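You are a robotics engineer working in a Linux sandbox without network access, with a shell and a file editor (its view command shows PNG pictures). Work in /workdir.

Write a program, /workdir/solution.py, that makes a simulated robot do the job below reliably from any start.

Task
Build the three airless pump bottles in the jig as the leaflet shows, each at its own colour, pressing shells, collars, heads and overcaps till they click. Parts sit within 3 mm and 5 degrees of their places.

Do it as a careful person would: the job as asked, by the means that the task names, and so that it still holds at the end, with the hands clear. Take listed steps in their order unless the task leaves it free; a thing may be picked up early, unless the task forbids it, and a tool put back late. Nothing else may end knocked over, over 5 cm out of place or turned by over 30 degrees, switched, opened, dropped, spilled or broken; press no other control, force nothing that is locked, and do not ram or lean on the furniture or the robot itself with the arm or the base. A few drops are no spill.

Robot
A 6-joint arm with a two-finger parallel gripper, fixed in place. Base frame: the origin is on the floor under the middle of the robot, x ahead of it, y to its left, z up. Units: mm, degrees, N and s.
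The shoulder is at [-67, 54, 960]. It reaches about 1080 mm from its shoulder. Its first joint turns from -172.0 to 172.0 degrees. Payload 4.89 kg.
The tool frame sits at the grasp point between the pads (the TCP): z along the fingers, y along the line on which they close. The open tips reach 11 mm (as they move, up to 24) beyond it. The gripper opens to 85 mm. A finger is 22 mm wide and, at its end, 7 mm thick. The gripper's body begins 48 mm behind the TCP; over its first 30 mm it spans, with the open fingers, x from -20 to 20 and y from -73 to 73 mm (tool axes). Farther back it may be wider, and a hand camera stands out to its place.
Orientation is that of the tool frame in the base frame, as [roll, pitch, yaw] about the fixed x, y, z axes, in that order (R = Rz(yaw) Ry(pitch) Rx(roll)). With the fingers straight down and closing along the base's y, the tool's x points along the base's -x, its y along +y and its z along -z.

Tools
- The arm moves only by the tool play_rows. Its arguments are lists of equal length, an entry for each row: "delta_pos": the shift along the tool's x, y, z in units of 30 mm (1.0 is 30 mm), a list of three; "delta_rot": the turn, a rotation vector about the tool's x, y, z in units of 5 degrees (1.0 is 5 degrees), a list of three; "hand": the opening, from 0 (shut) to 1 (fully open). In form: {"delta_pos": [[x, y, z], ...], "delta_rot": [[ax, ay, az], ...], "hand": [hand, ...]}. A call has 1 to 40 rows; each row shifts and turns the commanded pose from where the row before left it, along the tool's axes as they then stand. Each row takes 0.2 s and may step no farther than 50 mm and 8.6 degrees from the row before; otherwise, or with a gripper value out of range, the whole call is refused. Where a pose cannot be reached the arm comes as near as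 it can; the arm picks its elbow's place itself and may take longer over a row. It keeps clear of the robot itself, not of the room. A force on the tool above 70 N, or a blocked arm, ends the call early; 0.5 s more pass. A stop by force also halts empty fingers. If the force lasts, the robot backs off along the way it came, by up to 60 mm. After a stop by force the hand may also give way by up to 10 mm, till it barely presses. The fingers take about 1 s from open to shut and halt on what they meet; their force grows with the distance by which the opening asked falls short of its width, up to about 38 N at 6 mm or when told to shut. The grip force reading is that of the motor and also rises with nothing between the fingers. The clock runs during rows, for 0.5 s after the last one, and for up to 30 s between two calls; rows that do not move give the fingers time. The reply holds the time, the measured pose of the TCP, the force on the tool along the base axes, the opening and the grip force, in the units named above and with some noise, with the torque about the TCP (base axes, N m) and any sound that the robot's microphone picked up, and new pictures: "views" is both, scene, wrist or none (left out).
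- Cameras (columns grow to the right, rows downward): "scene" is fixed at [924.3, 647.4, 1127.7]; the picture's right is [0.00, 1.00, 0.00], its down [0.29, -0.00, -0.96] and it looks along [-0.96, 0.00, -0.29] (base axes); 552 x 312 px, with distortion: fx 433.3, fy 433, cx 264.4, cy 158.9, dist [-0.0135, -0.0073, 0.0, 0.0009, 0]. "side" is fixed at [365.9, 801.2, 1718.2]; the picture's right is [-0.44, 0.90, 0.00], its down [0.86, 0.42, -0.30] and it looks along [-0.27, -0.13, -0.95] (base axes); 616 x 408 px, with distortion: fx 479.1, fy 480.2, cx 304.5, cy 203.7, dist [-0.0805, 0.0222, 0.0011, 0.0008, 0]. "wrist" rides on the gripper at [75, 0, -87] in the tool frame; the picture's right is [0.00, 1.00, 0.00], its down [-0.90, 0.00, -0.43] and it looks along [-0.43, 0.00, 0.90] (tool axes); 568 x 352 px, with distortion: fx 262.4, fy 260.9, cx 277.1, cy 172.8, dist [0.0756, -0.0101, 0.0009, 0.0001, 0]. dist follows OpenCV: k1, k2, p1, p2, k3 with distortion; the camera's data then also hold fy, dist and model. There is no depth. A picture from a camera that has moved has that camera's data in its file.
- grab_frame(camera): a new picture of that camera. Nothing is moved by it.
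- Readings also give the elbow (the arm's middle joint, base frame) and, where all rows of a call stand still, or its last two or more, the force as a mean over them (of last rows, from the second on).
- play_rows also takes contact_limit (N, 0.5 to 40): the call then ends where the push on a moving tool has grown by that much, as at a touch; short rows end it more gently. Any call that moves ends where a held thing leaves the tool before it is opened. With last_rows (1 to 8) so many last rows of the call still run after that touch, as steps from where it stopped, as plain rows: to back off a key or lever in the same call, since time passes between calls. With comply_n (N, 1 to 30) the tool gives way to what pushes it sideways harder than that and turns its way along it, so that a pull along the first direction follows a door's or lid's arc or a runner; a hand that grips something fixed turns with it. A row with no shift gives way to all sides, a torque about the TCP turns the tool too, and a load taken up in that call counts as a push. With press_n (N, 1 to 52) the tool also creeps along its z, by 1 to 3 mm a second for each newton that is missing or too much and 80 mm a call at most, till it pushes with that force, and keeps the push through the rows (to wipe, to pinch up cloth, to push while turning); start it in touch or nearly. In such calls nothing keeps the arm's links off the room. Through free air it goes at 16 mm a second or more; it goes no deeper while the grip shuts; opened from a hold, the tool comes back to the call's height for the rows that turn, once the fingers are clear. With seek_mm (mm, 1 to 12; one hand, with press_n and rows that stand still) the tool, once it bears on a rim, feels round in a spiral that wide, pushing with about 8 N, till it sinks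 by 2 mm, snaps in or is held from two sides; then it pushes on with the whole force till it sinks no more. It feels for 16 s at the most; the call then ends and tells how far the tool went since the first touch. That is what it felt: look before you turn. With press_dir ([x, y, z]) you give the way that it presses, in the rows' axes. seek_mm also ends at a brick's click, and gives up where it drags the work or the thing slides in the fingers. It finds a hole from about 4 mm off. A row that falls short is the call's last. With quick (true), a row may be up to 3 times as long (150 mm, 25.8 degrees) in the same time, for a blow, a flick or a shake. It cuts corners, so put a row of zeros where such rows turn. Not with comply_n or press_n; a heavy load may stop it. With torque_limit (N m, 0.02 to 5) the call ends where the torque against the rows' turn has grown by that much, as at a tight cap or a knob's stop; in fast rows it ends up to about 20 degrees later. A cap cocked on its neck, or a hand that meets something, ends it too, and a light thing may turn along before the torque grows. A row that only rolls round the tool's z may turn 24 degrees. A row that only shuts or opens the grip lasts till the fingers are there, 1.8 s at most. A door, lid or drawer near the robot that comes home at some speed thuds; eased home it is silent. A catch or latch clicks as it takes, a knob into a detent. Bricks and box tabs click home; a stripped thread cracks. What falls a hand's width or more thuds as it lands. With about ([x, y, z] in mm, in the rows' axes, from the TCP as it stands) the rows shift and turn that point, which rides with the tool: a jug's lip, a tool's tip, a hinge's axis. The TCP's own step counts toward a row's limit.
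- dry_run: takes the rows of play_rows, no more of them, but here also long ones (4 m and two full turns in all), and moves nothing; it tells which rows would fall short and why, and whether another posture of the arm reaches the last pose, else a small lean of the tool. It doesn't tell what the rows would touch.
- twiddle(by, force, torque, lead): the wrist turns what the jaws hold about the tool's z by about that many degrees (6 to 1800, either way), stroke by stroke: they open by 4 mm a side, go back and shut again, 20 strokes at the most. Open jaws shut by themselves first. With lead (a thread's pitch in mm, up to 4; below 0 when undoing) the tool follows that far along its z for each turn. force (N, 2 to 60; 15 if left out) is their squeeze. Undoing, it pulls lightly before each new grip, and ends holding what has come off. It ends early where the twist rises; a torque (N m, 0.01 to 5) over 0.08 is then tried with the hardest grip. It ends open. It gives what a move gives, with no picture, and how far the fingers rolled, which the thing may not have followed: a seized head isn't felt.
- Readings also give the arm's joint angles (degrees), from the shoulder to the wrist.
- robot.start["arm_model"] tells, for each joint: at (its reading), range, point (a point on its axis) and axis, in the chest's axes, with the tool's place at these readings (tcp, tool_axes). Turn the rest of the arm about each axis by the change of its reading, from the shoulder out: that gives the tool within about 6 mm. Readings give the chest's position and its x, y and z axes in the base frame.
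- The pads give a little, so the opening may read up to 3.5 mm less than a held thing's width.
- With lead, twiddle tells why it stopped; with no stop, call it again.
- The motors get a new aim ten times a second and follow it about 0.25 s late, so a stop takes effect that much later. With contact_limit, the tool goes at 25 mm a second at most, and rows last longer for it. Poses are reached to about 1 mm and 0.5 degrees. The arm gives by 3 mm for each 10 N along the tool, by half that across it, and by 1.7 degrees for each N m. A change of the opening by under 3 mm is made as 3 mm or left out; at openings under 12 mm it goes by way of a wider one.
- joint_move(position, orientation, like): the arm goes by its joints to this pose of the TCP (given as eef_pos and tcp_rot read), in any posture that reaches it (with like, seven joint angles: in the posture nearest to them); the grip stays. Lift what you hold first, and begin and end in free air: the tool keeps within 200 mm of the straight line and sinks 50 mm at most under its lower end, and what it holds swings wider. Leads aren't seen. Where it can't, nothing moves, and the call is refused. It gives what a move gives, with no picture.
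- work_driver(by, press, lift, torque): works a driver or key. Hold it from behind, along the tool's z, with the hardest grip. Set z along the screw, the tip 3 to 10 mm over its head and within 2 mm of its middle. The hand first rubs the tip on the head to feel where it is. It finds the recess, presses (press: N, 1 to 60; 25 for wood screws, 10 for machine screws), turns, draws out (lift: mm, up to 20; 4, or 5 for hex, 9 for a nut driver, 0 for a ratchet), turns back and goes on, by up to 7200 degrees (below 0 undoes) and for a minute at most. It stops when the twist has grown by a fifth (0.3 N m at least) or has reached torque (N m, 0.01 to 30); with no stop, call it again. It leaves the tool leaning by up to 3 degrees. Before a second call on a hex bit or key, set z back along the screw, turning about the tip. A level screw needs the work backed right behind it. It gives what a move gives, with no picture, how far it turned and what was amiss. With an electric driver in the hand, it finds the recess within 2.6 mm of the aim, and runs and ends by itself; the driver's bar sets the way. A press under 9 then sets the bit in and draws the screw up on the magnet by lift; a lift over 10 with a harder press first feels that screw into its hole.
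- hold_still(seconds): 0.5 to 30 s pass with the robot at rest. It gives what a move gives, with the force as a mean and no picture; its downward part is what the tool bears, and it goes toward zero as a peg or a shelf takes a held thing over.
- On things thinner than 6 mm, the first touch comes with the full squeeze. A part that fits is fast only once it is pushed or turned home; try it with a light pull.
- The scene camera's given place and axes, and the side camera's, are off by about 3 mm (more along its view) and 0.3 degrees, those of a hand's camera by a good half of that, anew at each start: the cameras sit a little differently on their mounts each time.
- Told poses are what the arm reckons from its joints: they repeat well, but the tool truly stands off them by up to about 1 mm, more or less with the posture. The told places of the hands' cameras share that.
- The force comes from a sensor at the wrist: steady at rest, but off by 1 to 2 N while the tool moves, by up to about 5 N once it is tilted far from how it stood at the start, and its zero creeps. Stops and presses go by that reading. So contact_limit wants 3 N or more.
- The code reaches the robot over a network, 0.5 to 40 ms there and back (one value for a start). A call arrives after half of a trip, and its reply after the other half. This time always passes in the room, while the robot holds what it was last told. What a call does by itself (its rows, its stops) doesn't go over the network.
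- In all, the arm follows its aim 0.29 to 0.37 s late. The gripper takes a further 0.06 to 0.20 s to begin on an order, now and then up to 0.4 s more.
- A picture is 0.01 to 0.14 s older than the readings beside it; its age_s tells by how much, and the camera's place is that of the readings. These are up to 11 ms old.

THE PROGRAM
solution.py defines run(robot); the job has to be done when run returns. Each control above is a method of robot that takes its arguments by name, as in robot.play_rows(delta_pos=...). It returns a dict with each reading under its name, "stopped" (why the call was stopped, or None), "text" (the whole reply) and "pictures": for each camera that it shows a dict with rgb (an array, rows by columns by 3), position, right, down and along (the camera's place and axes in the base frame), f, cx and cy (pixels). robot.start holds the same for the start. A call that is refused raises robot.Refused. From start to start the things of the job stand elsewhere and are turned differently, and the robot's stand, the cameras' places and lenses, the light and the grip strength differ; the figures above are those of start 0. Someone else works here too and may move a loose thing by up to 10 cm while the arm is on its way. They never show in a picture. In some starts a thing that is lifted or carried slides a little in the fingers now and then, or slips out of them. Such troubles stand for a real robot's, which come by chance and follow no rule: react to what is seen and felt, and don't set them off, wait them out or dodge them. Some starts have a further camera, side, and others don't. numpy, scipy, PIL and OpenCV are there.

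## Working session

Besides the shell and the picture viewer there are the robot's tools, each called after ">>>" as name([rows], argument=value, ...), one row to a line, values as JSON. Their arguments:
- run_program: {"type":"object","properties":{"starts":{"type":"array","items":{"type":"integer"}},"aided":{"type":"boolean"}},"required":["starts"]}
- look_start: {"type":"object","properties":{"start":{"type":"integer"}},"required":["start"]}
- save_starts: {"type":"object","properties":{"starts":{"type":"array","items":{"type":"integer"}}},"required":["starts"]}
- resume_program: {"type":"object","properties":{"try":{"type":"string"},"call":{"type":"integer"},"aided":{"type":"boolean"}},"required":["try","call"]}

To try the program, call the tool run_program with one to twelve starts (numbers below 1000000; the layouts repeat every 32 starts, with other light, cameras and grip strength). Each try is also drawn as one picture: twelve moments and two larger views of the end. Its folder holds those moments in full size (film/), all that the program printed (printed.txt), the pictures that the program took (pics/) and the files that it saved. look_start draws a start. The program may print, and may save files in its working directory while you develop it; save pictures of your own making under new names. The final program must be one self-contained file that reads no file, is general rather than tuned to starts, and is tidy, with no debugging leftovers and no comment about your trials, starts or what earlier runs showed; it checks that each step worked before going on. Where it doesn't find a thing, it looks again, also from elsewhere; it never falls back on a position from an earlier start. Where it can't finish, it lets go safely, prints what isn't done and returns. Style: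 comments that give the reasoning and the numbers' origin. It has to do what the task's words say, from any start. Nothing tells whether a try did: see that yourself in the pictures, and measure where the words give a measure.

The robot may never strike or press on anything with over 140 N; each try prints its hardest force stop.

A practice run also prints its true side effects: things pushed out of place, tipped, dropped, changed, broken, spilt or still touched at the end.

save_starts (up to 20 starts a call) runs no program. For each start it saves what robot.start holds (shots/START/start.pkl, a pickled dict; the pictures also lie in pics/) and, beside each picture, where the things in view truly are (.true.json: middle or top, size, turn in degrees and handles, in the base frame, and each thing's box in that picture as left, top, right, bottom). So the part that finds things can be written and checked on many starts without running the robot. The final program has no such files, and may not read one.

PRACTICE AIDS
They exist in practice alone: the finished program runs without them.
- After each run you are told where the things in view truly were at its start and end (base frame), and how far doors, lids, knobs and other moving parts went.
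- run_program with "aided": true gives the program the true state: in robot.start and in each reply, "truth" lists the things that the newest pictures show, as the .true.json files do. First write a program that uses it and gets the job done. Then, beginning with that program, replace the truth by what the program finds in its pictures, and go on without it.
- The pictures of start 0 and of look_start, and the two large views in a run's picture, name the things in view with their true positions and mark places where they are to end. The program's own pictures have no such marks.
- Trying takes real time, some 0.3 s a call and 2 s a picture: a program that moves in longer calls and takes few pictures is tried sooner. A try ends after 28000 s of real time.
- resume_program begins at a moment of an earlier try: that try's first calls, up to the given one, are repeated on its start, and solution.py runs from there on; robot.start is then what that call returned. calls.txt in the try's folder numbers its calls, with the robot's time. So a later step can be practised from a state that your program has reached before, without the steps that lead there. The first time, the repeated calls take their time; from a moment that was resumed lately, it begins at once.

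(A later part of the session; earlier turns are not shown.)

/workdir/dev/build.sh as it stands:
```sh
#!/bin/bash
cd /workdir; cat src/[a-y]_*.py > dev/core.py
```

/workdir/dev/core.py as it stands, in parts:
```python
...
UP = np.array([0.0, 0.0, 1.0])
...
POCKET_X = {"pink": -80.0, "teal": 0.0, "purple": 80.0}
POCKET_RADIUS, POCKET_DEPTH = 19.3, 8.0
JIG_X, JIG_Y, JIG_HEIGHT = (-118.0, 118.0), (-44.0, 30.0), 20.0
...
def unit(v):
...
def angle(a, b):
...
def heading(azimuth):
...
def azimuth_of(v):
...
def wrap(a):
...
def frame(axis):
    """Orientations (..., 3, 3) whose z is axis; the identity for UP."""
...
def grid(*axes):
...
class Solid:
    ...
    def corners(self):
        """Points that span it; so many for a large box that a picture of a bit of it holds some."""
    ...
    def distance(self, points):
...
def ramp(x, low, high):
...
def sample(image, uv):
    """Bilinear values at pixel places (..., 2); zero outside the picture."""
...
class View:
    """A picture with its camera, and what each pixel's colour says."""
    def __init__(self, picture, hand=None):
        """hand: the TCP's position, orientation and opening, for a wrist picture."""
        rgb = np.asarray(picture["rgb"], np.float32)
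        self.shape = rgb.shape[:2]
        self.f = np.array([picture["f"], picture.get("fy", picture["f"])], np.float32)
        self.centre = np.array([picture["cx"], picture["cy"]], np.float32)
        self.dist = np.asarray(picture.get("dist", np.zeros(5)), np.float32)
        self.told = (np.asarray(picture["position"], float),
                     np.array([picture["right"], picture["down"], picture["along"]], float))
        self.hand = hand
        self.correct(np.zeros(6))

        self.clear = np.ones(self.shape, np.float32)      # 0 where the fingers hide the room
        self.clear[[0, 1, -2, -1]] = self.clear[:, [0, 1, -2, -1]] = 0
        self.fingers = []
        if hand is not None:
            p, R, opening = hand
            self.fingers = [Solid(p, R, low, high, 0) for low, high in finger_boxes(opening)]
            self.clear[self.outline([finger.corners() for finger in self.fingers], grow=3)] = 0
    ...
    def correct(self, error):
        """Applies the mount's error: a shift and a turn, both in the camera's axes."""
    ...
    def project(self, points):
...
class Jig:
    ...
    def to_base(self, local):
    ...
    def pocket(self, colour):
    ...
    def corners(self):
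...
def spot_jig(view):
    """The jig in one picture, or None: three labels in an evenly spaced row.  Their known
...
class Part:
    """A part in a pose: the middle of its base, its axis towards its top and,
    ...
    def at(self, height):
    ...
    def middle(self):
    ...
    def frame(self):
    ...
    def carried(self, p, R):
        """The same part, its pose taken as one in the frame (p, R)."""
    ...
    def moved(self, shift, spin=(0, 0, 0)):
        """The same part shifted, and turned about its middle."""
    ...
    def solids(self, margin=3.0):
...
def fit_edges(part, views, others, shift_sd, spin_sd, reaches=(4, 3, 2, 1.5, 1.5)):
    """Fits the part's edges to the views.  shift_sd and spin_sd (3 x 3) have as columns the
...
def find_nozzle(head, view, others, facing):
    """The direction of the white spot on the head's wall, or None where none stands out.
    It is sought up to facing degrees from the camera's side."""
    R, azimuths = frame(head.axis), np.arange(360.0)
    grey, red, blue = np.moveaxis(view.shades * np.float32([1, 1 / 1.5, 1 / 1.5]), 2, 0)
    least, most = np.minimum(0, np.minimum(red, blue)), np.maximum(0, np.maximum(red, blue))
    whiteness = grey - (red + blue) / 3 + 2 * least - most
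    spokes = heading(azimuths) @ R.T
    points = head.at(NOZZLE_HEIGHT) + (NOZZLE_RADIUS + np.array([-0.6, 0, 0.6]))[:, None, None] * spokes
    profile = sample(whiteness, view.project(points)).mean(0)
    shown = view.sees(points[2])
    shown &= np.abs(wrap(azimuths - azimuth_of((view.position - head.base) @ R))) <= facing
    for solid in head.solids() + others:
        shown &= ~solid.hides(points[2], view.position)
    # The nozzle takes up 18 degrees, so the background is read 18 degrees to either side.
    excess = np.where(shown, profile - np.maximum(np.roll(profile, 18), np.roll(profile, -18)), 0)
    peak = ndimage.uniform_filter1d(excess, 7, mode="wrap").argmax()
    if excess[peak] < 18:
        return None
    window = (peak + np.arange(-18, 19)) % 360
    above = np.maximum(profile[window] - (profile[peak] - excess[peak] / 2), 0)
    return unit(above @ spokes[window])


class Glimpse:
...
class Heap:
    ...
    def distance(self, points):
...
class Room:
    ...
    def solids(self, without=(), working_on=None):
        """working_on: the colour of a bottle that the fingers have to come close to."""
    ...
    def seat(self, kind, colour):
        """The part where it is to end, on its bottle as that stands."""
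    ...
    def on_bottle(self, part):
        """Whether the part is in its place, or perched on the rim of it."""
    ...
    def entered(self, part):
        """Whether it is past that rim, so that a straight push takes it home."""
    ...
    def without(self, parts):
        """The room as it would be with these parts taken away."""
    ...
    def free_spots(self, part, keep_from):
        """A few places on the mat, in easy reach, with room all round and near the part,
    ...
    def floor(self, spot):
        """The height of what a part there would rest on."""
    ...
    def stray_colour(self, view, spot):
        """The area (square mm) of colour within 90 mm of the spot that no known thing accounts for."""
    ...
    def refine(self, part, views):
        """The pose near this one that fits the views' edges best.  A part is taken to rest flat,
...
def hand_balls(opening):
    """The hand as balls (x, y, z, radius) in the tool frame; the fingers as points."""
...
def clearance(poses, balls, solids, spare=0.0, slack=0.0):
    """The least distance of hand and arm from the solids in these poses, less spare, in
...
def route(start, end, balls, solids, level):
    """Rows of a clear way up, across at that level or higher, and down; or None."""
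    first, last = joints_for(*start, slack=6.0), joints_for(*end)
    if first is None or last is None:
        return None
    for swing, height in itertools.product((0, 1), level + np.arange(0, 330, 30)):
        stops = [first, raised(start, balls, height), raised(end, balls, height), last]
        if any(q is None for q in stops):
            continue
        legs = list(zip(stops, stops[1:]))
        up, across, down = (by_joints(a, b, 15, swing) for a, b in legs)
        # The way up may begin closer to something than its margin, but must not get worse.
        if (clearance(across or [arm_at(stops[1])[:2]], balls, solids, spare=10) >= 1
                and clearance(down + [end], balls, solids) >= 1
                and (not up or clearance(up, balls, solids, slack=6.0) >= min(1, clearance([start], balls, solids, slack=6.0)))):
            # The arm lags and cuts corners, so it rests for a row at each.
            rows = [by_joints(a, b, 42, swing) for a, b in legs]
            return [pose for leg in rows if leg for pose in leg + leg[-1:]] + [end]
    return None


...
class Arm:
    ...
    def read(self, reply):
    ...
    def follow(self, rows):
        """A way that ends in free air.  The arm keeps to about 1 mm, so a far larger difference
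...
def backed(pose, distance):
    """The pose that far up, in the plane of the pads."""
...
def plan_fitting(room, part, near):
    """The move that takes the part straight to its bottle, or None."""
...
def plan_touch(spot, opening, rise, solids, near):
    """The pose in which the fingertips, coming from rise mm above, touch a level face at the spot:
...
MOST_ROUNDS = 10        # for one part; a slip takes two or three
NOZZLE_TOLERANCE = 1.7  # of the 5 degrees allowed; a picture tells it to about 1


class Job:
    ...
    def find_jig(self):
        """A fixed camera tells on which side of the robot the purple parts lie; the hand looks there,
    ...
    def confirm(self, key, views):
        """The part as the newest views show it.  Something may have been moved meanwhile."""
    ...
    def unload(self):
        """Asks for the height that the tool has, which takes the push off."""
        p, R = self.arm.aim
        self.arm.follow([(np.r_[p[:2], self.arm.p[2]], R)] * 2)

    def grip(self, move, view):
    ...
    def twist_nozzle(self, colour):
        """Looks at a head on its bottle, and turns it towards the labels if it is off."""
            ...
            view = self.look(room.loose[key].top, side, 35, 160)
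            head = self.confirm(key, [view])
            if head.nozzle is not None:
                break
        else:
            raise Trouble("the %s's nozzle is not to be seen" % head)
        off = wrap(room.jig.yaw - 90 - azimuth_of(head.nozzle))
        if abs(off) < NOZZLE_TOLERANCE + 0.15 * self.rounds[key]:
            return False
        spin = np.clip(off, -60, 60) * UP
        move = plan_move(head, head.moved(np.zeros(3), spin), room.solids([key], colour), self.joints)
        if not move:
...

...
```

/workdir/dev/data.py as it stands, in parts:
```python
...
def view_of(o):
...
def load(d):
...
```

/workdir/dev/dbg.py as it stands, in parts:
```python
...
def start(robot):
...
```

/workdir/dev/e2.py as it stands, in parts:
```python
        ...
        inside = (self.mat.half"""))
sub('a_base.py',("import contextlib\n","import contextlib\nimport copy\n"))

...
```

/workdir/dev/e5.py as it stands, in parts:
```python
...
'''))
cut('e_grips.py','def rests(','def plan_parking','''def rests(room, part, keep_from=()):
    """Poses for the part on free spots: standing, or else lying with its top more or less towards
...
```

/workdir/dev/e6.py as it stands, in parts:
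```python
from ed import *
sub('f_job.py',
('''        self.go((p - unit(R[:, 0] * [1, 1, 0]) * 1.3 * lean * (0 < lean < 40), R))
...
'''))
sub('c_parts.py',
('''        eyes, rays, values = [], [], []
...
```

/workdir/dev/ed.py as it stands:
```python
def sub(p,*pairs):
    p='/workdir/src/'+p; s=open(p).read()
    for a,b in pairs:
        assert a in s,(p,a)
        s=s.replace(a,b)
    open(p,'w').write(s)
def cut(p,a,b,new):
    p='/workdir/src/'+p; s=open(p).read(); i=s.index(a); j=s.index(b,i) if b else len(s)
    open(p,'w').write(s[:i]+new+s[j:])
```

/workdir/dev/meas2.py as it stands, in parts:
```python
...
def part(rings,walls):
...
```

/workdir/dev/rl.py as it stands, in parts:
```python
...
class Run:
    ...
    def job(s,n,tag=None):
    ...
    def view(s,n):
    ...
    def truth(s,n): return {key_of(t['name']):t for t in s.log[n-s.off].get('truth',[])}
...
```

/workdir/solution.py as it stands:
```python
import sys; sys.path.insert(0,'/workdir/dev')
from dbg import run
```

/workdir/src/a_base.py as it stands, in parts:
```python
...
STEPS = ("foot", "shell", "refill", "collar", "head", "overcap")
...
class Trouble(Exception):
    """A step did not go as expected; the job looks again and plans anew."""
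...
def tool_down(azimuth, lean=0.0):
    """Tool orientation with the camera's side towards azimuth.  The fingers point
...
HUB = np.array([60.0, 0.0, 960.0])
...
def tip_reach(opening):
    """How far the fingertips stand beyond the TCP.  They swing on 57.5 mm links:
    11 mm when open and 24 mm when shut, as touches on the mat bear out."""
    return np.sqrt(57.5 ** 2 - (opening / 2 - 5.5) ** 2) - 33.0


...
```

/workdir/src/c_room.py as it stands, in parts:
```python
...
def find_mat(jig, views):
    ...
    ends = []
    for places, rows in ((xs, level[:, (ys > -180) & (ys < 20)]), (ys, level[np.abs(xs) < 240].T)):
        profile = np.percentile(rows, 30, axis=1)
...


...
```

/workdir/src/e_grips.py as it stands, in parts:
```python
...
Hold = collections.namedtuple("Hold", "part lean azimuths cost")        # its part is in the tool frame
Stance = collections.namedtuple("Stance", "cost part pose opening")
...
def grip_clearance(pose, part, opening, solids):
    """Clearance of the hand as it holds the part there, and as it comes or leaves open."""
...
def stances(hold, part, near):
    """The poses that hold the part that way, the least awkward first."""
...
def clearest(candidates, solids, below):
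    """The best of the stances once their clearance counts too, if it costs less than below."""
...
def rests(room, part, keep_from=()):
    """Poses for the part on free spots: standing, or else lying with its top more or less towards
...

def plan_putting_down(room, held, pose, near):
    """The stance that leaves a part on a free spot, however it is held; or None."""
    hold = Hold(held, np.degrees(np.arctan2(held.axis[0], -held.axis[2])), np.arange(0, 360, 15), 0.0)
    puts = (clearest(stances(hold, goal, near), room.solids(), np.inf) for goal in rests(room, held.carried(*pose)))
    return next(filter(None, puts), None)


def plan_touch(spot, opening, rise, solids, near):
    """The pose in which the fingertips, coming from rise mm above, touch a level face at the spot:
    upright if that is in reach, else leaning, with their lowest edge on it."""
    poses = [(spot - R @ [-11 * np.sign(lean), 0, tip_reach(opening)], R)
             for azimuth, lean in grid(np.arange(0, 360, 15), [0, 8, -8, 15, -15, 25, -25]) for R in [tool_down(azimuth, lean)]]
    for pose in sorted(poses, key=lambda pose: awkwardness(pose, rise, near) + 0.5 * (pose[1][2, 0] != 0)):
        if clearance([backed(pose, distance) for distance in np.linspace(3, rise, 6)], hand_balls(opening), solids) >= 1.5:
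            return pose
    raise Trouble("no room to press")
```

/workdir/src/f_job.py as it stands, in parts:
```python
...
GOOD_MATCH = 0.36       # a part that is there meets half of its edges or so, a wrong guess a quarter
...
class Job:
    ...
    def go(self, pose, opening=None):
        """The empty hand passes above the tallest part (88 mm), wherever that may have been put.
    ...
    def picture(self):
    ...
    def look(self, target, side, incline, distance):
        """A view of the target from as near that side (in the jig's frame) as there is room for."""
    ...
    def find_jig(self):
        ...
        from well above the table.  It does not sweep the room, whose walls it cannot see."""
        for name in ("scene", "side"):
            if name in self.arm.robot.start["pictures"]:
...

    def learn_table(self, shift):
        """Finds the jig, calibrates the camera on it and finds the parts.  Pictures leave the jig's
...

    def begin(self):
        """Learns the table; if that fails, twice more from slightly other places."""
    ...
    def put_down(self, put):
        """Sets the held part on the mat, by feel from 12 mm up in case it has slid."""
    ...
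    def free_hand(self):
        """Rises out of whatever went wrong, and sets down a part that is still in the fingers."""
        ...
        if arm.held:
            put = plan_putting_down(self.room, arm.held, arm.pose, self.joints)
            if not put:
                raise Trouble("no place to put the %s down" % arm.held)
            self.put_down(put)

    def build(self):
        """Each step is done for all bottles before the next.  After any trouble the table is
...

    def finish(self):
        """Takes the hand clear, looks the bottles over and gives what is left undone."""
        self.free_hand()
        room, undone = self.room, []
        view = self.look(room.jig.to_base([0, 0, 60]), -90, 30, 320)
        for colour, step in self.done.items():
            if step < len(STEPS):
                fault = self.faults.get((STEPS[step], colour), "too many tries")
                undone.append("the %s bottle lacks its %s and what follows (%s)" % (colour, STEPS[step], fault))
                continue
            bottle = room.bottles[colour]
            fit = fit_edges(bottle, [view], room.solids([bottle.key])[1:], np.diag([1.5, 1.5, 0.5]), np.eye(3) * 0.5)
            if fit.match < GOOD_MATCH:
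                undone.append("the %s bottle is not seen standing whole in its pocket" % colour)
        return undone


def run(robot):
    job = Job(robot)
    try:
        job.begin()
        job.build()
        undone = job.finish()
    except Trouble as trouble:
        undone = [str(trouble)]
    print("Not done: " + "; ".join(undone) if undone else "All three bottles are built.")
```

View /workdir/v/a.png

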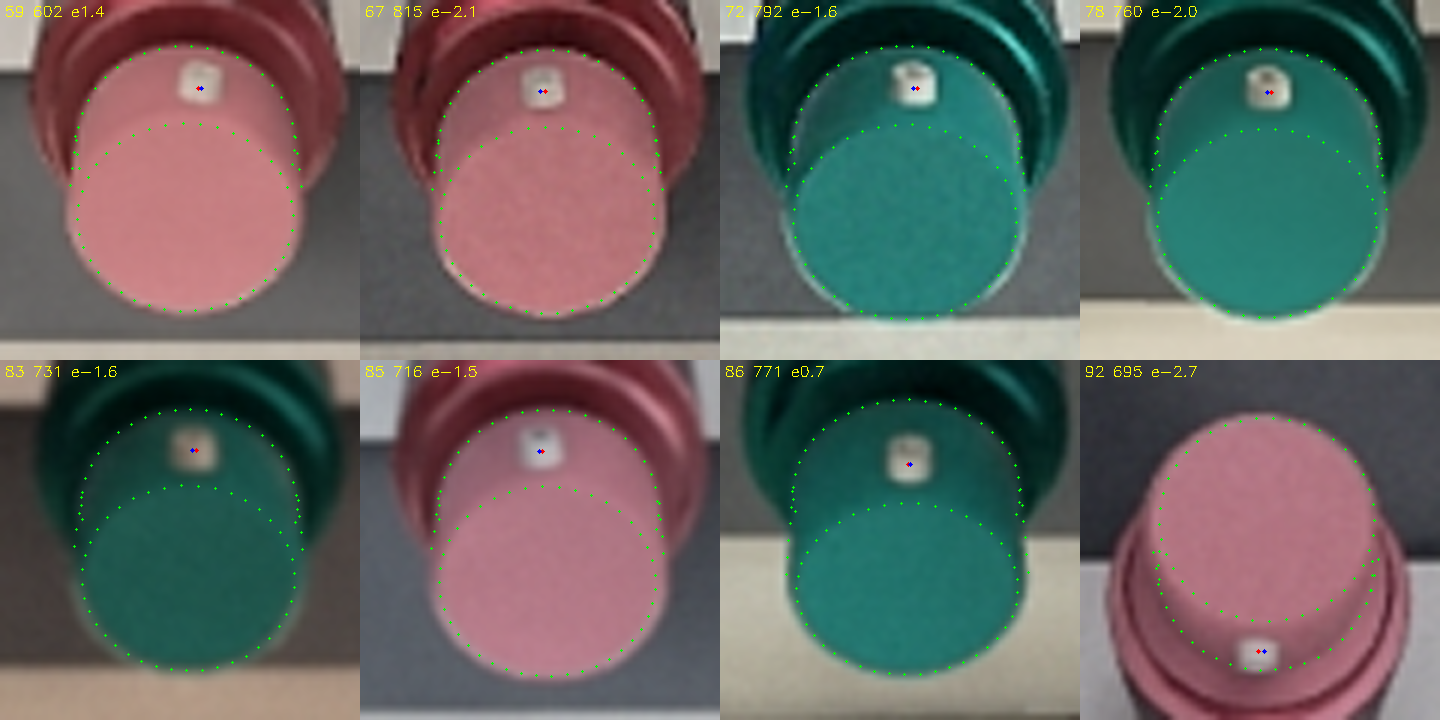

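```bash
cd /workdir/dev; cat > t_n5.py <<'E'
from rl import *
data=pickle.load(open('noz.pkl','rb'))
def prof(img,v,h,zs,rs):
    R=frame(h.axis); sp=heading(np.arange(360.))@R.T
    return np.mean([sample(img,v.project(h.at(z)+r*sp)) for z in zs for r in rs],0),sp
def centre(p,sp,peak,lo,hi,W=18):
    w=(peak+np.arange(-W,W+1))%360; q=p[w]
    bg=np.linspace(q[:3].mean(),q[-3:].mean(),len(q)); x=q-bg; top=ndimage.uniform_filter1d(x,5).max()
    a=ramp(x/top,lo,hi); return unit(a@sp[w])
res=collections.defaultdict(list)
for d,n,key,o,mount,room,t in data:
    v=view_of(o); v.correct(mount)
    h=room.refine(room.loose[key],[v]); others=room.solids([key])[1:]
    b=Part('built head',key[1],h.base-h.shape.seat*UP,UP)
    o2=room.without([room.loose[key]]).solids([room.bottles[key[1]].key])[1:]
    f=fit_edges(b,[v],o2,np.diag([2,2,1.]),np.eye(3)*.3,(3,2,1.5,1.5))
    h2=Part(*key,f.at(h.shape.seat),f.axis)
    grey, red, blue = np.moveaxis(v.shades * np.float32([1, 1 / 1.5, 1 / 1.5]), 2, 0)
    least, most = np.minimum(0, np.minimum(red, blue)), np.maximum(0, np.maximum(red, blue))
    g=grey-(red+blue)/3
    white=g+2*least-most
    pale=-(most-least)/(g+most+12)
    chroma=-(most-least)
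    lw=np.log(np.maximum(g+least,0)+8)
    for hn,hh in (('h',h),('b',h2)):
        nz=find_nozzle(hh,v,others,50); peak=int(round(azimuth_of(nz@frame(hh.axis))))
        res[hn,'old'].append(wrap(azimuth_of(nz)-t['yaw']+90))
        for nm,img in (('white',white),('pale',pale),('chroma',chroma),('lw',lw)):
            p,sp=prof(img.astype(np.float32),v,hh,[13.2],[12.7,13.3,13.9])
            for lo,hi in ((.5,1),(.25,.6),(.15,.45)):
                res[hn,nm,lo].append(wrap(azimuth_of(centre(p,sp,peak,lo,hi))-t['yaw']+90))
for k,e in res.items(): print(k,'%.2f %.2f %.1f'%(np.mean(e),np.std(e),np.abs(e).max()))
E
python3 t_n5.py
```

```text
('h', 'old') -0.39 0.87 2.7
('h', 'white', 0.5) -0.40 0.87 2.7
('h', 'white', 0.25) -0.27 0.76 2.9
('h', 'white', 0.15) -0.26 0.74 2.9
('h', 'pale', 0.5) -0.25 0.73 2.9
('h', 'pale', 0.25) -0.21 0.71 3.0
('h', 'pale', 0.15) -0.20 0.70 2.9
('h', 'chroma', 0.5) -0.30 0.75 3.0
('h', 'chroma', 0.25) -0.23 0.71 3.0
('h', 'chroma', 0.15) -0.21 0.71 2.9
('h', 'lw', 0.5) -0.36 0.90 2.8
('h', 'lw', 0.25) -0.26 0.79 2.9
('h', 'lw', 0.15) -0.25 0.79 3.0
('b', 'old') -0.30 0.69 2.1
('b', 'white', 0.5) -0.30 0.69 2.2
('b', 'white', 0.25) -0.18 0.52 1.5
('b', 'white', 0.15) -0.16 0.49 1.5
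('b', 'pale', 0.5) -0.16 0.50 1.9
('b', 'pale', 0.25) -0.11 0.45 1.6
('b', 'pale', 0.15) -0.10 0.44 1.6
('b', 'chroma', 0.5) -0.19 0.51 2.0
('b', 'chroma', 0.25) -0.12 0.46 1.7
('b', 'chroma', 0.15) -0.10 0.46 1.7
('b', 'lw', 0.5) -0.27 0.73 2.2
('b', 'lw', 0.25) -0.16 0.57 1.6
('b', 'lw', 0.15) -0.15 0.55 1.7
```

```bash
cd /workdir/dev; cat > t_n6.py <<'E'
from rl import *
for d,n,c in (('021_start86',736,'purple'),('021_start88',620,'pink'),('021_start88',667,'teal')):
    r=Run(d); j=r.job(n,'confirm'); room=j['room']; key=('head',c); p=room.loose[key]; q=room.refine(p,[r.view(n)])
    s=room.seat(*key)
    print(d,p.base-s.base,q.base-s.base,angle(q.axis,UP),room.entered(p),room.entered(q), room.bottles[c].base-room.jig.pocket(c))
E
python3 t_n6.py; grep -A3 "held shift" /workdir/runs/021_start8[358]/trace.txt | grep -B0 "push" | sed 's/  */ /g' | cut -d/ -f4- | cut -c1-120 | head -40
```

```text
021_start86 [ 0.4 -0.4  3.6] [ 0.2 -1.2  3.6] 0.11927839786279626 False False [0.4 0.8 0. ]
021_start88 [-0.2 -0.4  3.1] [0.6 0.1 3.3] 0.43404989394810356 True False [0.1 0.7 0. ]
021_start88 [-0.4  0.8 -0.3] [-0.1  0.8 -0.1] 0.3346829137545218 True True [0.8 0.3 0. ]
021_start83/trace.txt- 56 132.9 push 4.2:1 0.3:0 -1.8:0 [0. 0.2]
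--
021_start83/trace.txt- 92 183.2 push 5.4:-0 1.4:0 -0.6:-0 [-0.2 0. ]
--
021_start83/trace.txt- 129 237.5 push 4.7:0 0.7:0 -1.3:-0 [ 0. -0.3]
--
021_start83/trace.txt- 192 350.5 push 9.2:-0 5.9:0 4.1:5 3.9:12 3.2:15* [-0.7 -0.1]
--
021_start83/trace.txt- 232 405.1 push 9.5:-0 6.3:0 3.7:4 3.4:10 3.3:14 3.1:19 [-1.9 -1.1]
--
021_start83/trace.txt- 272 466.8 push 18.0:0 13.7:0 9.3:1 8.5:5 [-0.2 -0.9]
--
021_start83/trace.txt- 318 560.8 push 9.5:1 5.8:-0 4.6:6 4.3:12 4.1:16 [ 0.1 -0.8]
--
021_start83/trace.txt- 362 620.4 push 18.4:0 16.3:3 14.0:5 12.1:7 9.9:10 6.0:10 1.3:11 -0.4:10 [-0.1 0.1]
--
021_start83/trace.txt- 410 677.3 push 30.0:0 27.6:3 25.6:5 22.6:6 20.2:9 16.3:9 12.1:9 6.8:9 2.7:9 -0.7:9 [-1.1 -0.9]
--
021_start83/trace.txt- 460 735.9 push 50.2:-0 46.9:1 46.7:8 46.5:13 44.5:13 40.6:14 40.0:20 [-0.9 0. ]
--
021_start83/trace.txt- 519 801.9 push 11.4:0 7.4:-0 4.1:2 3.8:9 3.7:13 2.8:16* [-1.3 -2.1]
--
021_start83/trace.txt- 559 849.7 push 11.5:0 10.7:5 10.3:10 [-1.7 -0.8]
021_start83/trace.txt- 568 857.7 push 12.1:0 8.4:0 4.7:1 4.2:8 4.0:12 3.9:16 [-0.3 -0.1]
--
021_start83/trace.txt- 611 908.8 push 11.7:0 7.5:0 4.1:2 3.8:9 3.7:13 3.6:16 [-0.6 -0.7]
--
021_start83/trace.txt- 653 963.0 push 9.9:0 5.7:0 4.7:5 4.5:10 4.3:15 [-0.6 -0.5]
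--
021_start83/trace.txt- 711 1038.1 push 10.1:0 6.0:-0 3.8:3 3.6:8 2.6:12* 2.5:16 [-0.5 0. ]
--
021_start83/trace.txt- 769 1113.4 push 9.3:0 5.3:0 4.3:6 4.1:11 3.9:16 [-0.6 -0.6]
--
021_start83/trace.txt- 843 1214.8 push 10.1:0 6.1:-0 4.4:5 4.2:10 4.1:14 3.9:18 [-1.2 -1.1]
--
021_start83/trace.txt- 890 1271.4 push 8.8:0 5.3:0 3.8:6 3.6:11 3.7:13 2.6:18* 2.5:21 [-1.5 -0.7]
--
021_start83/trace.txt- 928 1320.7 push 9.6:-0 6.6:-0 4.3:3 4.1:9 3.9:14 3.7:18 [-0.5 -0.3]
--
021_start85/trace.txt- 58 133.4 push 4.8:1 1.5:1 -1.8:1 [-0.6 -0.3]
```

```bash
cd /workdir/dev; python3 - <<'E'
from rl import *
for d,a,b in (('021_start86',726,736),('021_start88',610,620),('021_start83',648,657)):
    r=Run(d)
    print(d,[(n,r.log[n]['eef_pos'][2],r.log[n]['ft_force'][2],r.log[n]['width']) for n in range(a,b)])
E
```

```text
021_start86 [(726, 919.9, -0.1, 23.7), (727, 916.6, -0.2, 23.7), (728, 914.6, 2.8, 23.7), (729, 914.4, 8.2, 23.7), (730, 914.2, 13.8, 23.7), (731, 914.1, 17.5, 23.7), (732, 916.8, -0.8, 23.7), (733, 916.9, -0.7, 40.0), (734, 936.7, -0.8, 40.0), (735, 981.8, -0.5, 40.0)]
021_start88 [(610, 888.8, 0.0, 23.6), (611, 887.0, -0.3, 23.6), (612, 882.8, -0.2, 23.6), (613, 881.3, 5.4, 23.6), (614, 880.9, 11.4, 23.6), (615, 880.8, 15.3, 23.6), (616, 883.1, 0.1, 23.6), (617, 883.1, 0.4, 40.4), (618, 903.2, -0.7, 40.4), (619, 948.0, -0.1, 40.4)]
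021_start83 [(648, 886.9, -0.3, 23.5), (649, 884.7, -0.2, 23.5), (650, 880.5, -0.1, 23.5), (651, 879.5, 5.0, 23.5), (652, 879.3, 9.9, 23.5), (653, 879.1, 15.1, 23.5), (654, 881.0, -0.2, 23.5), (655, 881.0, -0.1, 40.5), (656, 901.8, -0.4, 40.5)]
```

```bash
cd /workdir/dev; cp core.py core_old.py; cat > e7.py <<'E'
from ed import *
sub('c_parts.py',
('''    window = (peak + np.arange(-18, 19)) % 360
    above = np.maximum(profile[window] - (profile[peak] - excess[peak] / 2), 0)
    return unit(above @ spokes[window])
''','''    window = (peak + np.arange(-18, 19)) % 360
    above = profile[window] - (profile[peak] - excess[peak])
    # Its shaded side counts as much as its lit one.
    return unit(ramp(above / excess[peak], 0.15, 0.45) @ spokes[window])
'''))
sub('f_job.py',
('''            head = self.confirm(key, [view])
            if head.nozzle is not None:
''','''            head = self.confirm(key, [view])
            # 0.25 mm off the axis make a degree, and the whole bottle gives the axis better than the head alone.
            others = room.solids([key, room.bottles[colour].key])[1:]
            whole = Part("built head", colour, head.base - head.shape.seat * UP, UP)
            whole = fit_edges(whole, [view], others, np.diag([2, 2, 1.0]), np.eye(3) * 0.3, (3, 2, 1.5, 1.5))
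            head = room.loose[key] = Part(*key, whole.at(head.shape.seat), whole.axis)
            head.nozzle = find_nozzle(head, view, others, 50)
            if head.nozzle is not None:
'''),
('''NOZZLE_TOLERANCE = 1.7  # of the 5 degrees allowed; a picture tells it to about 1
''','''NOZZLE_TOLERANCE = 1.2  # of the 5 degrees allowed: a picture errs by 1, and the overcap may roll the bottle by 2
'''),
('''        """Asks for the height that the tool has, which takes the push off."""
        p, R = self.arm.aim
        self.arm.follow([(np.r_[p[:2], self.arm.p[2]], R)] * 2)
''','''        """Takes the push off by asking for the height that the tool has, less 1.5 mm (under 3 N):
        the arm springs back a little, and would lift the part again."""
        p, R = self.arm.aim
        self.arm.follow([(np.r_[p[:2], max(self.arm.p[2] - 1.5, p[2])], R)] * 2)
'''))
E
python3 e7.py; bash build.sh; cat > t_n7.py <<'E'
from rl import *
import core_old
data=pickle.load(open('noz.pkl','rb')); E_=[]
for d,n,key,o,mount,room,t in data:
    view=view_of(o); view.correct(mount); colour=key[1]
    head=room.refine(room.loose[key],[view])
    others = room.solids([key, room.bottles[colour].key])[1:]
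    whole = Part("built head", colour, head.base - head.shape.seat * UP, UP)
    whole = fit_edges(whole, [view], others, np.diag([2, 2, 1.0]), np.eye(3) * 0.3, (3, 2, 1.5, 1.5))
    head = Part(*key, whole.at(head.shape.seat), whole.axis)
    E_.append(wrap(azimuth_of(find_nozzle(head, view, others, 50))-t['yaw']+90))
print('bottle',np.mean(E_),np.std(E_),np.abs(E_).max(),np.sort(np.abs(E_))[-6:])
E_=[]
for d in sorted(glob.glob('/workdir/runs/019_*')+glob.glob('/workdir/runs/021_*')):
    r=Run(d); last=None
    for l in open(d+'/trace.txt'):
        if 'confirm' in l and 'head' in l and 'dnoz' in l:
            n=int(l.split()[0]); key=('head',l.split()[3])
            if (n,'confirm') not in r.state or (last and n-last==2): continue
            last=n; t=r.truth(n)[key]
            if t['centre'][2]>800: continue
            room=r.job(n,'confirm')['room']; v=r.view(n); h=room.refine(room.loose[key],[v]); o=room.solids([key])[1:]
            z=[f(h,v,o,180) for f in (core_old.find_nozzle,find_nozzle)]
            if z[0] is not None: E_.append([wrap(azimuth_of(x)-t['yaw']+90) for x in z])
E_=np.array(E_); print('loose',len(E_),np.median(np.abs(E_),0).tolist(),np.sort(np.abs(E_),0)[-5:].T)
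E
python3 t_n7.py
```

```text
bottle -0.13744760242505968 0.4944898049488254 1.3462983217887938 [1.  1.1 1.1 1.1 1.3 1.3]
loose 32 [1.4681395095038567, 1.5224287561090222] [[2.5 2.7 2.7 2.7 4.3]
 [2.4 2.5 2.6 2.7 3.9]]
```

```bash
cd /workdir/dev; rm core_old.py; cat > e8.py <<'E'
from ed import *
cut('e_grips.py','def plan_putting_down','def plan_touch','''def plan_putting_down(room, held, pose, near):
    """The stance that leaves a part on a free spot, however it is held: at rest if the hand
    can bring that about, else just as it hangs, with the hand as low as it can go."""
    part, (p, R) = held.carried(*pose), pose
    hold = Hold(held, np.degrees(np.arctan2(held.axis[0], -held.axis[2])), np.arange(0, 360, 15), 0.0)
    for goal in rests(room, part):
        put = clearest(stances(hold, goal, near), room.solids(), np.inf)
        if put:
            return put
    opening = 2 * held.shape.radius + 9
    balls = hand_balls(opening)
    lowest = min(part.lowest, p[2] + (balls[:, :3] @ R[2] - balls[:, 3]).min() - 2)
    for spot in room.free_spots(part, ()):
        shift = spot - np.r_[part.middle[:2], lowest]
        if grip_clearance((p + shift + 2 * UP, R), part, opening, room.solids()) >= 1:
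            return Stance(0.0, part.moved(shift), (p + shift, R), opening)
    raise Trouble("no place to put the %s down" % held)


''')
sub('f_job.py',
('''            put = plan_putting_down(self.room, arm.held, arm.pose, self.joints)
            if not put:
                raise Trouble("no place to put the %s down" % arm.held)
            self.put_down(put)
''','''            self.put_down(plan_putting_down(self.room, arm.held, arm.pose, self.joints))
'''))
cut('f_job.py','    def finish(self):','def run(robot)','''    def finish(self):
        """Takes the hand clear, looks the bottles over and gives what is left undone."""
        room = self.room
        lacking = [(STEPS[step], colour) for colour, step in self.done.items() if step < len(STEPS)]
        undone = ["the %s bottle lacks its %s and what follows (%s)"
                  % (colour, kind, self.faults.get((kind, colour), "too many tries")) for kind, colour in lacking]
        try:
            self.free_hand()
            view = self.look(room.jig.to_base([0, 0, 60]), -90, 30, 320)
        except Trouble as trouble:
            return undone + ["the last look at the bottles (%s)" % trouble]
        for colour, bottle in room.bottles.items():
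            fit = fit_edges(bottle, [view], room.solids([bottle.key])[1:], np.diag([1.5, 1.5, 0.5]), np.eye(3) * 0.5)
            if self.done[colour] == len(STEPS) and fit.match < GOOD_MATCH:
                undone.append("the %s bottle is not seen standing whole in its pocket" % colour)
        return undone


''')
sub('f_job.py',('''    try:
        job.begin()
        job.build()
        undone = job.finish()
    except Trouble as trouble:
        undone = [str(trouble)]
''','''    try:
        job.begin()
    except Trouble as trouble:
        undone = ["no bottle is begun (%s)" % trouble]
    else:
        job.build()
        undone = job.finish()
'''))
sub('a_base.py',('''They swing on 57.5 mm links:
    11 mm when open and 24 mm when shut, as touches on the mat bear out."""''','''They swing on links, whose length
    follows from the gripper's data: 11 mm when open and 24 mm at the most."""'''))
E
python3 e8.py; bash build.sh; cd ..; cat src/[a-z]_*.py > solution.py; awk 'length>125{print FILENAME": "FNR": "length}' src/*.py; grep -n "print\|open(\|truth\|import " solution.py; grep -nE "^\s*#|  # " solution.py | grep -v -- "----" | sed 's/  */ /g' | cut -c1-170
```

```text
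src/c_room.py: 38: 127
src/c_room.py: 167: 126
src/d_arm.py: 93: 129
src/e_grips.py: 194: 128
src/f_job.py: 184: 126
10:import collections
11:import contextlib
12:import copy
13:import functools
14:import itertools
16:import cv2
17:import numpy as np
18:from scipy import ndimage
19:from scipy.optimize import least_squares, linear_sum_assignment, minimize
20:from scipy.spatial import cKDTree
21:from scipy.spatial.transform import Rotation
364:        """The printed labels and the top's outline; a pocket's rim is bevelled and blurs."""
728:    """The leaning plane behind the jig on which all views agree about the print: what is
755:    # The print ends within 35 mm of the card's sides; what was not seen of it may lie on either side.
1932:    print("Not done: " + "; ".join(undone) if undone else "All three bottles are built.")
27:# The jig, measured in close pictures. Its frame: origin at the middle pocket on
28:# the top face, x from pink to purple, y away from the labels.
41:# Geometry and kinematics
138:# Link lengths as robot.start["arm_model"] gives them.
141:# Its ranges less a margin; the elbow stays bent.
208:# Pictures
211:# Hue of each colour in the plane (log R/G, log B/G) about grey, and its spread.
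242: self.clear = np.ones(self.shape, np.float32) # 0 where the fingers hide the room
250: # Most of any picture is mat, table or floor, so its median is the light's grey.
261: # Edges are sought in brightness and, counted more, in colour: shadows have none.
315: # Grain and shading grow with brightness, so a dark part's faint edges count too.
328:# The jig
413: # The mount is told to be off by about 2 mm and 0.2 degrees.
453:# The parts
457:NOZZLE_RADIUS, NOZZLE_HEIGHT = 13.3, 13.2 # the middle of a head's white nozzle
611: # Cauchy weights; neighbouring points err alike, so each counts as good to 1.5 px.
636: # The nozzle takes up 18 degrees, so the background is read 18 degrees to either side.
643: # Its shaded side counts as much as its lit one.
698:# The table and what stands on it
701:LEAFLET_WIDTH, LEAFLET_HEIGHT, LEAFLET_LEAN = 420.0, 300.0, 29.0 # an A3 card on a prop
755: # The print ends within 35 mm of the card's sides; what was not seen of it may lie on either side.
788: # The largest part fills 50 of the grid's cells.
800: self.handled = set() # parts that have been in the fingers
801: self.tumbled = set() # those of them not set down upright, which may be upside down
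803: # Until it has been seen, the arm keeps off all that could stand there.
911: # A refill cannot stand on its neck, and a collar on its stem only leaning.
919: # On the edge of the mat or the jig, or on another part, it may lean.
928: # Upside down a collar rests on its stem and its rim, 38 degrees off plumb.
962: # The root lets a refill's thin band count nearly as much as a whole part.
998:# Room for the arm
1004: # The knuckles span 146 mm when open and 126 mm when shut.
1024: # The joints' housings lie within 68 mm of the arm's corners, the links within 55.
1085: # The way up may begin closer to something than its margin, but must not get worse.
1089: # The arm lags and cuts corners, so it rests for a row at each.
1096:# The arm
1104: self.working_on, self.clicked = None, set() # a click is put down to the part worked on
1107: self.held = None # the part in the fingers, in the tool frame
1136: # Fingertips that have borne on a rim pass for having held it.
1187:# Grips
1190:HOVER = 65.0 # from this far above a grip the camera sees the part between the fingers
1191:PEEK = 40.0 # with this gap it sees a bottle's top past the held part
1192:# The fingers would meet the jig's top or the shell's rim, so these two are let go above their seats.
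1194:Hold = collections.namedtuple("Hold", "part lean azimuths cost") # its part is in the tool frame
1203: # The pads miss a nozzle that is within 45 degrees of the tool's x, either way.
1215: # A long line of contact keeps the part from turning between the pads.
1257: # The pads stay nearly upright, and the fingers within 68 degrees of straight down.
1385:# The job
1388:# Views of the table: the target in the jig's frame, the camera's side and incline, its distance.
1395:GOOD_MATCH = 0.36 # a part that is there meets half of its edges or so, a wrong guess a quarter
1396:GRIP_PUSH = 15.0 # parts begin to creep between the pads at about 25 N
1397:RIM_PUSH = 7.0 # and, borne on one side only, to tip between them at about 12 N
1398:HARDEST_PRESS = 58.0 # push fits take up to 45 N, and the robot stops at 70
1399:MOST_ROUNDS = 10 # for one part; a slip takes two or three
1400:NOZZLE_TOLERANCE = 1.2 # of the 5 degrees allowed: a picture errs by 1, and the overcap may roll the bottle by 2
1407: self.done = {colour: 0 for colour in COLOURS} # steps of the leaflet
1465: # A table to work at is about 180 mm below the shoulder.
1483: # One view may misjudge its distance by a fifth, so the hand stays far off till two agree.
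1561: # On its bottle, much of a part is seen against its own colour.
1565: # One look over the table settles it; what is stray even then is a bit of the background.
1570: # A collar's shine can look like a nozzle, so on a bottle only one in front of its own wall counts.
1609: # The fingers have brought its axis into their middle plane.
1624: self.unsure = True # it may roll or tip
1637: # More freedom alone wins some edges, the more the farther it goes, so a slide has to earn its length.
1730: # A refill rubs from the rim on.
1768: # Under the press, fingertips and parts give by up to 2 mm.
1772: # One that is at its seat after a second hardest press has clicked unheard.
1782: # 0.25 mm off the axis make a degree, and the whole bottle gives the axis better than the head alone.
1813: # What the growing bottles would shut in is fetched while it can be.
1836: # Card and cloth take no harm from a brush, so the hand may now come close to them.
1846: # From straight above, flat tops glare and rims merge; each round looks from another side.
```

```bash
cd /workdir/dev; cat > e9.py <<'E'
from ed import *
sub('a_base.py',('linear_sum_assignment, minimize','linear_sum_assignment'))
cut('f_job.py','        for name in ("scene", "side"):','    def learn_table','''        for name, picture in sorted(self.arm.robot.start["pictures"].items()):
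            fixed = View(picture)
            pixels = np.argwhere(fixed.colour["purple"] > 0.8)[:, ::-1]
            if name == "wrist" or not len(pixels):
                continue
            rays = fixed.rays(pixels)
            rays = rays[rays[:, 2] < -0.1]
            # A table to work at is about 180 mm below the shoulder.
            parts_at = np.median(fixed.position + rays * (HUB[2] - 180 - fixed.position[2]) / rays[:, 2:], axis=0)
            for off, reach in ((0, 690), (-15, 690), (15, 690), (-15, 560), (15, 560), (-30, 560), (30, 560)):
                azimuth = azimuth_of(parts_at - HUB) + off
                pose = HUB + heading(azimuth) * reach + 100 * UP, tool_down(azimuth + 180, -10)
                rows = route(self.arm.aim, pose, self.balls(), [], HUB[2] + 80)
                if rows:
                    self.arm.follow(rows)
                    view = self.picture()
                    if spot_jig(view):
                        return view
        raise Trouble("the jig is not to be seen")

''')
sub('c_room.py',
('''    for places, rows in ((xs, level[:, (ys > -180) & (ys < 20)]), (ys, level[np.abs(xs) < 240].T)):''',)*2)
import re
for f in ('b_view','c_parts','c_room','d_arm','e_grips','f_job'):
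    p='/workdir/src/%s.py'%f; s=open(p).read(); open(p,'w').write('\n\n'+s.strip('\n')+'\n')
p='/workdir/src/a_base.py'; s=open(p).read(); open(p,'w').write(s.rstrip('\n')+'\n')
E
python3 e9.py; bash build.sh; cd ..; cat src/[a-z]_*.py > solution.py; awk 'length>122{print FILENAME": "FNR": "$0}' src/*.py
cat > dev/lint.py <<'E'
import ast,builtins,collections,re,symtable
s=open('/workdir/solution.py').read(); t=ast.parse(s)
words=collections.Counter(re.findall(r'\w+',s))
top=symtable.symtable(s,'s','exec'); G={x.get_name() for x in top.get_symbols() if x.is_assigned() or x.is_imported() or x.is_namespace()}
print('unused globals',[g for g in G if words[g]<2])
def walk(tb):
    for x in tb.get_symbols():
        if x.is_global() and x.get_name() not in G and not hasattr(builtins,x.get_name()): print('undefined',tb.get_name(),x.get_name())
    for c in tb.get_children(): walk(c)
walk(top)
for n in ast.walk(t):
    if isinstance(n,ast.FunctionDef):
        if words[n.name]<2 and not n.name.startswith('__'): print('unused def',n.name)
        st={x.id for x in ast.walk(n) if isinstance(x,ast.Name) and isinstance(x.ctx,ast.Store)}|{a.arg for a in n.args.args}
        ld={x.id for x in ast.walk(n) if isinstance(x,ast.Name) and isinstance(x.ctx,ast.Load)}
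        if st-ld-{'_','self'}: print('unused local',n.name,st-ld-{'_','self'})
at={x.attr for x in ast.walk(t) if isinstance(x,ast.Attribute) and isinstance(x.ctx,ast.Store)}-{x.attr for x in ast.walk(t) if isinstance(x,ast.Attribute) and isinstance(x.ctx,ast.Load)}
print('attrs never read',at); print('triple blanks',s.count('\n\n\n\n'),len(s.split('\n')))
E
python3 dev/lint.py
```

```text
src/c_room.py: 39:         images.append(cv2.GaussianBlur((1 - view.light / (paper + 1)) * (paper > 0.6 * np.percentile(paper, 95)), (0, 0), 1.2))
src/c_room.py: 117:         self.backdrop = [points[points[:, 2] > self.table_z - 1] for points in (thing.corners() for thing in self.clutter)]
src/c_room.py: 168:         costs = (np.linalg.norm(spots - part.middle, axis=1) + 12 * np.maximum(95 - room, 0) + 20 * np.maximum(70 - inside, 0)
src/d_arm.py: 94:                 and (not up or clearance(up, balls, solids, slack=6.0) >= min(1, clearance([start], balls, solids, slack=6.0)))):
src/e_grips.py: 160:         if min(solid.distance(swept).min() for solid in solids) < -1 or room.floor(goal.middle) != room.floor(part.middle):
src/e_grips.py: 195:              for azimuth, lean in grid(np.arange(0, 360, 15), [0, 8, -8, 15, -15, 25, -25]) for R in [tool_down(azimuth, lean)]]
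src/e_grips.py: 197:         if clearance([backed(pose, distance) for distance in np.linspace(3, rise, 6)], hand_balls(opening), solids) >= 1.5:
src/f_job.py: 8: JIG_VIEWS = [((0, -10, 0), 0, 35, 260), ((0, -10, 0), -90, 40, 280), ((0, -10, 0), 180, 35, 260), ((0, -10, 0), -90, 0, 230)]
src/f_job.py: 59:         poses = (pose for farther in (0, 60, 120) for pose in viewpoints(target, wish, distance + farther, self.joints)[:60]
src/f_job.py: 187:         if key not in self.alarmed and not self.room.on_bottle(part) and self.room.stray_colour(views[-1], part.middle) > 120:
src/f_job.py: 374:         pose = plan_touch(seat.top - below_top * UP, opening, proud + 30, room.solids([part.key], part.colour), self.joints)
unused globals ['POCKET_RADIUS', 'run']
undefined top self
unused def run
unused local hides {'eye'}
attrs never read {'hand'}
triple blanks 0 1940
```

```bash
cd /workdir/dev; cat > e10.py <<'E'
from ed import *
sub('a_base.py',('POCKET_RADIUS, POCKET_DEPTH = 19.3, 8.0','POCKET_DEPTH = 8.0'))
sub('b_view.py',('        self.hand = hand\n',''))
sub('c_room.py',
('''        images.append(cv2.GaussianBlur((1 - view.light / (paper + 1)) * (paper > 0.6 * np.percentile(paper, 95)), (0, 0), 1.2))
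''','''        darkness = (1 - view.light / (paper + 1)) * (paper > 0.6 * np.percentile(paper, 95))
        images.append(cv2.GaussianBlur(darkness, (0, 0), 1.2))
'''),
('''        self.backdrop = [points[points[:, 2] > self.table_z - 1] for points in (thing.corners() for thing in self.clutter)]
''','''        corners = [thing.corners() for thing in self.clutter]
        self.backdrop = [points[points[:, 2] > self.table_z - 1] for points in corners]
'''),
('''        costs = (np.linalg.norm(spots - part.middle, axis=1) + 12 * np.maximum(95 - room, 0) + 20 * np.maximum(70 - inside, 0)
''','''        costs = (np.linalg.norm(spots - part.middle, axis=1)
                 + 12 * np.maximum(95 - room, 0) + 20 * np.maximum(70 - inside, 0)
'''))
sub('d_arm.py',
('''    for swing, height in itertools.product((0, 1), level + np.arange(0, 330, 30)):
''','''    # The way up may begin closer to something than its margin, but must not get worse.
    at_start = min(1, clearance([start], balls, solids, slack=6.0))
    for swing, height in itertools.product((0, 1), level + np.arange(0, 330, 30)):
'''),
('''        # The way up may begin closer to something than its margin, but must not get worse.
        if (clearance(across''','''        if (clearance(across'''),
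('>= min(1, clearance([start], balls, solids, slack=6.0)))):','>= at_start)):'))
sub('e_grips.py',
('''        if min(solid.distance(swept).min() for solid in solids) < -1 or room.floor(goal.middle) != room.floor(part.middle):
''','''        blocked = min(solid.distance(swept).min() for solid in solids) < -1
        if blocked or room.floor(goal.middle) != room.floor(part.middle):
'''),
('''             for azimuth, lean in grid(np.arange(0, 360, 15), [0, 8, -8, 15, -15, 25, -25]) for R in [tool_down(azimuth, lean)]]
''','''             for azimuth, lean in grid(np.arange(0, 360, 15), [0, 8, -8, 15, -15, 25, -25])
             for R in [tool_down(azimuth, lean)]]
'''),
('''        if clearance([backed(pose, distance) for distance in np.linspace(3, rise, 6)], hand_balls(opening), solids) >= 1.5:
''','''        way = [backed(pose, distance) for distance in np.linspace(3, rise, 6)]
        if clearance(way, hand_balls(opening), solids) >= 1.5:
'''))
sub('f_job.py',
('''((0, -10, 0), -90, 40, 280), ((0, -10, 0), 180, 35, 260)''','''((0, -10, 0), -90, 40, 280),
             ((0, -10, 0), 180, 35, 260)'''),
('''        poses = (pose for farther in (0, 60, 120) for pose in''','''        poses = (pose for farther in (0, 60, 120)
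                 for pose in'''),
('''        if key not in self.alarmed and not self.room.on_bottle(part) and self.room.stray_colour(views[-1], part.middle) > 120:
''','''        if (key not in self.alarmed and not self.room.on_bottle(part)
                and self.room.stray_colour(views[-1], part.middle) > 120):
'''),
('''        pose = plan_touch(seat.top - below_top * UP, opening, proud + 30, room.solids([part.key], part.colour), self.joints)
''','''        solids = room.solids([part.key], part.colour)
        pose = plan_touch(seat.top - below_top * UP, opening, proud + 30, solids, self.joints)
'''))
E
python3 e10.py; bash build.sh; cd ..; cat src/[a-z]_*.py > solution.py; python3 dev/lint.py; grep -n "\.hand\b" solution.py dev/dbg.py dev/rl.py
cd dev; cat > t_pd.py <<'E'
from rl import *
import core
r=Run('021_start85'); j=r.job(558,'advance'); room=j['room']; key=('collar','purple'); p=room.loose[key]
near=np.delete(r.log[545]['joint angles'],2)
m=plan_fitting(room,p,near); room.loose.pop(key)
pose=backed(m.pick.pose,60)
s=plan_putting_down(room,m.held,pose,near); print(s.part.middle,s.part.axis,s.opening)
core.rests=lambda *a:[]
s=core.plan_putting_down(room,m.held.moved(np.zeros(3),[0,40,0]),pose,near); print(s.part.middle,s.part.axis,s.part.lowest,s.pose[0],s.opening)
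E
python3 t_pd.py
cat > t_fj.py <<'E'
from core import *
import pickle,glob
class Stop(Exception): pass
for f in sorted(glob.glob('/workdir/shots/*/start.pkl'))[:36:3]:
    class Rb:
        start=pickle.load(open(f,'rb')); Refused=KeyError
        def play_rows(s,**k): raise Stop()
    j=Job(Rb())
    try: j.find_jig()
    except Stop: print(f.split('/')[-2],list(Rb.start['pictures']),j.arm.aim[0].round(),end='; ')
E
python3 t_fj.py
```

```text
unused globals ['run']
undefined top self
unused def run
unused local hides {'eye'}
attrs never read set()
triple blanks 0 1950
[-132.6  604.9  762.5] [0. 0. 1.] 52.0
[249.2 704.  770.6] [ 0.  -0.6  0.8] 747.5295755902763 [249.2 704.  782.7] 45
0 ['scene', 'wrist', 'side'] [ 135.  686. 1060.]; 11 ['scene', 'wrist', 'side'] [ 709. -235. 1060.]; 14 ['scene', 'wrist', 'side'] [ 325.  637. 1060.]; 17 ['scene', 'wrist', 'side'] [ 137.  686. 1060.]; 2 ['scene', 'wrist', 'side'] [-145.  659. 1060.]; 22 ['scene', 'wrist', 'side'] [-131.  663. 1060.]; 25 ['scene', 'wrist', 'side'] [ 359.  622. 1060.]; 28 ['scene', 'wrist', 'side'] [ -12.  686. 1060.]; 30 ['scene', 'wrist', 'side'] [ -43.  682. 1060.]; 33 ['scene', 'wrist', 'side'] [ 696. -267. 1060.]; 43 ['scene', 'wrist', 'side'] [ 708. -238. 1060.]; 7 ['scene', 'wrist', 'side'] [ -27.  685. 1060.]; 
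```

```bash
cd /workdir; cp solution.py dev/final_v1.py; head -24 solution.py; tail -14 solution.py; python3 -c "print([s%32 for s in [1001,2022,3039,4044,5053,6066,7075,8080,9089,10106,11115,12128]])"
```

```text
"""Builds the three airless pump bottles in their jig.

The leaflet's steps are taken in order: feet, shells, refills, collars, heads
(nozzles to the labels' side), overcaps.  All places come from the wrist camera,
which is first calibrated on the jig.  Every part is looked at before it is
gripped and again in the fingers, and is pressed home with the fingertips.

Units: mm, degrees, N; base frame unless said otherwise.
"""
import collections
import contextlib
import copy
import functools
import itertools

import cv2
import numpy as np
from scipy import ndimage
from scipy.optimize import least_squares, linear_sum_assignment
from scipy.spatial import cKDTree
from scipy.spatial.transform import Rotation

UP = np.array([0.0, 0.0, 1.0])
COLOURS = ("pink", "teal", "purple")
                undone.append("the %s bottle is not seen standing whole in its pocket" % colour)
        return undone


def run(robot):
    job = Job(robot)
    try:
        job.begin()
    except Trouble as trouble:
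        undone = ["no bottle is begun (%s)" % trouble]
    else:
        job.build()
        undone = job.finish()
    print("Not done: " + "; ".join(undone) if undone else "All three bottles are built.")
[9, 6, 31, 12, 29, 18, 3, 16, 1, 26, 11, 0]
```

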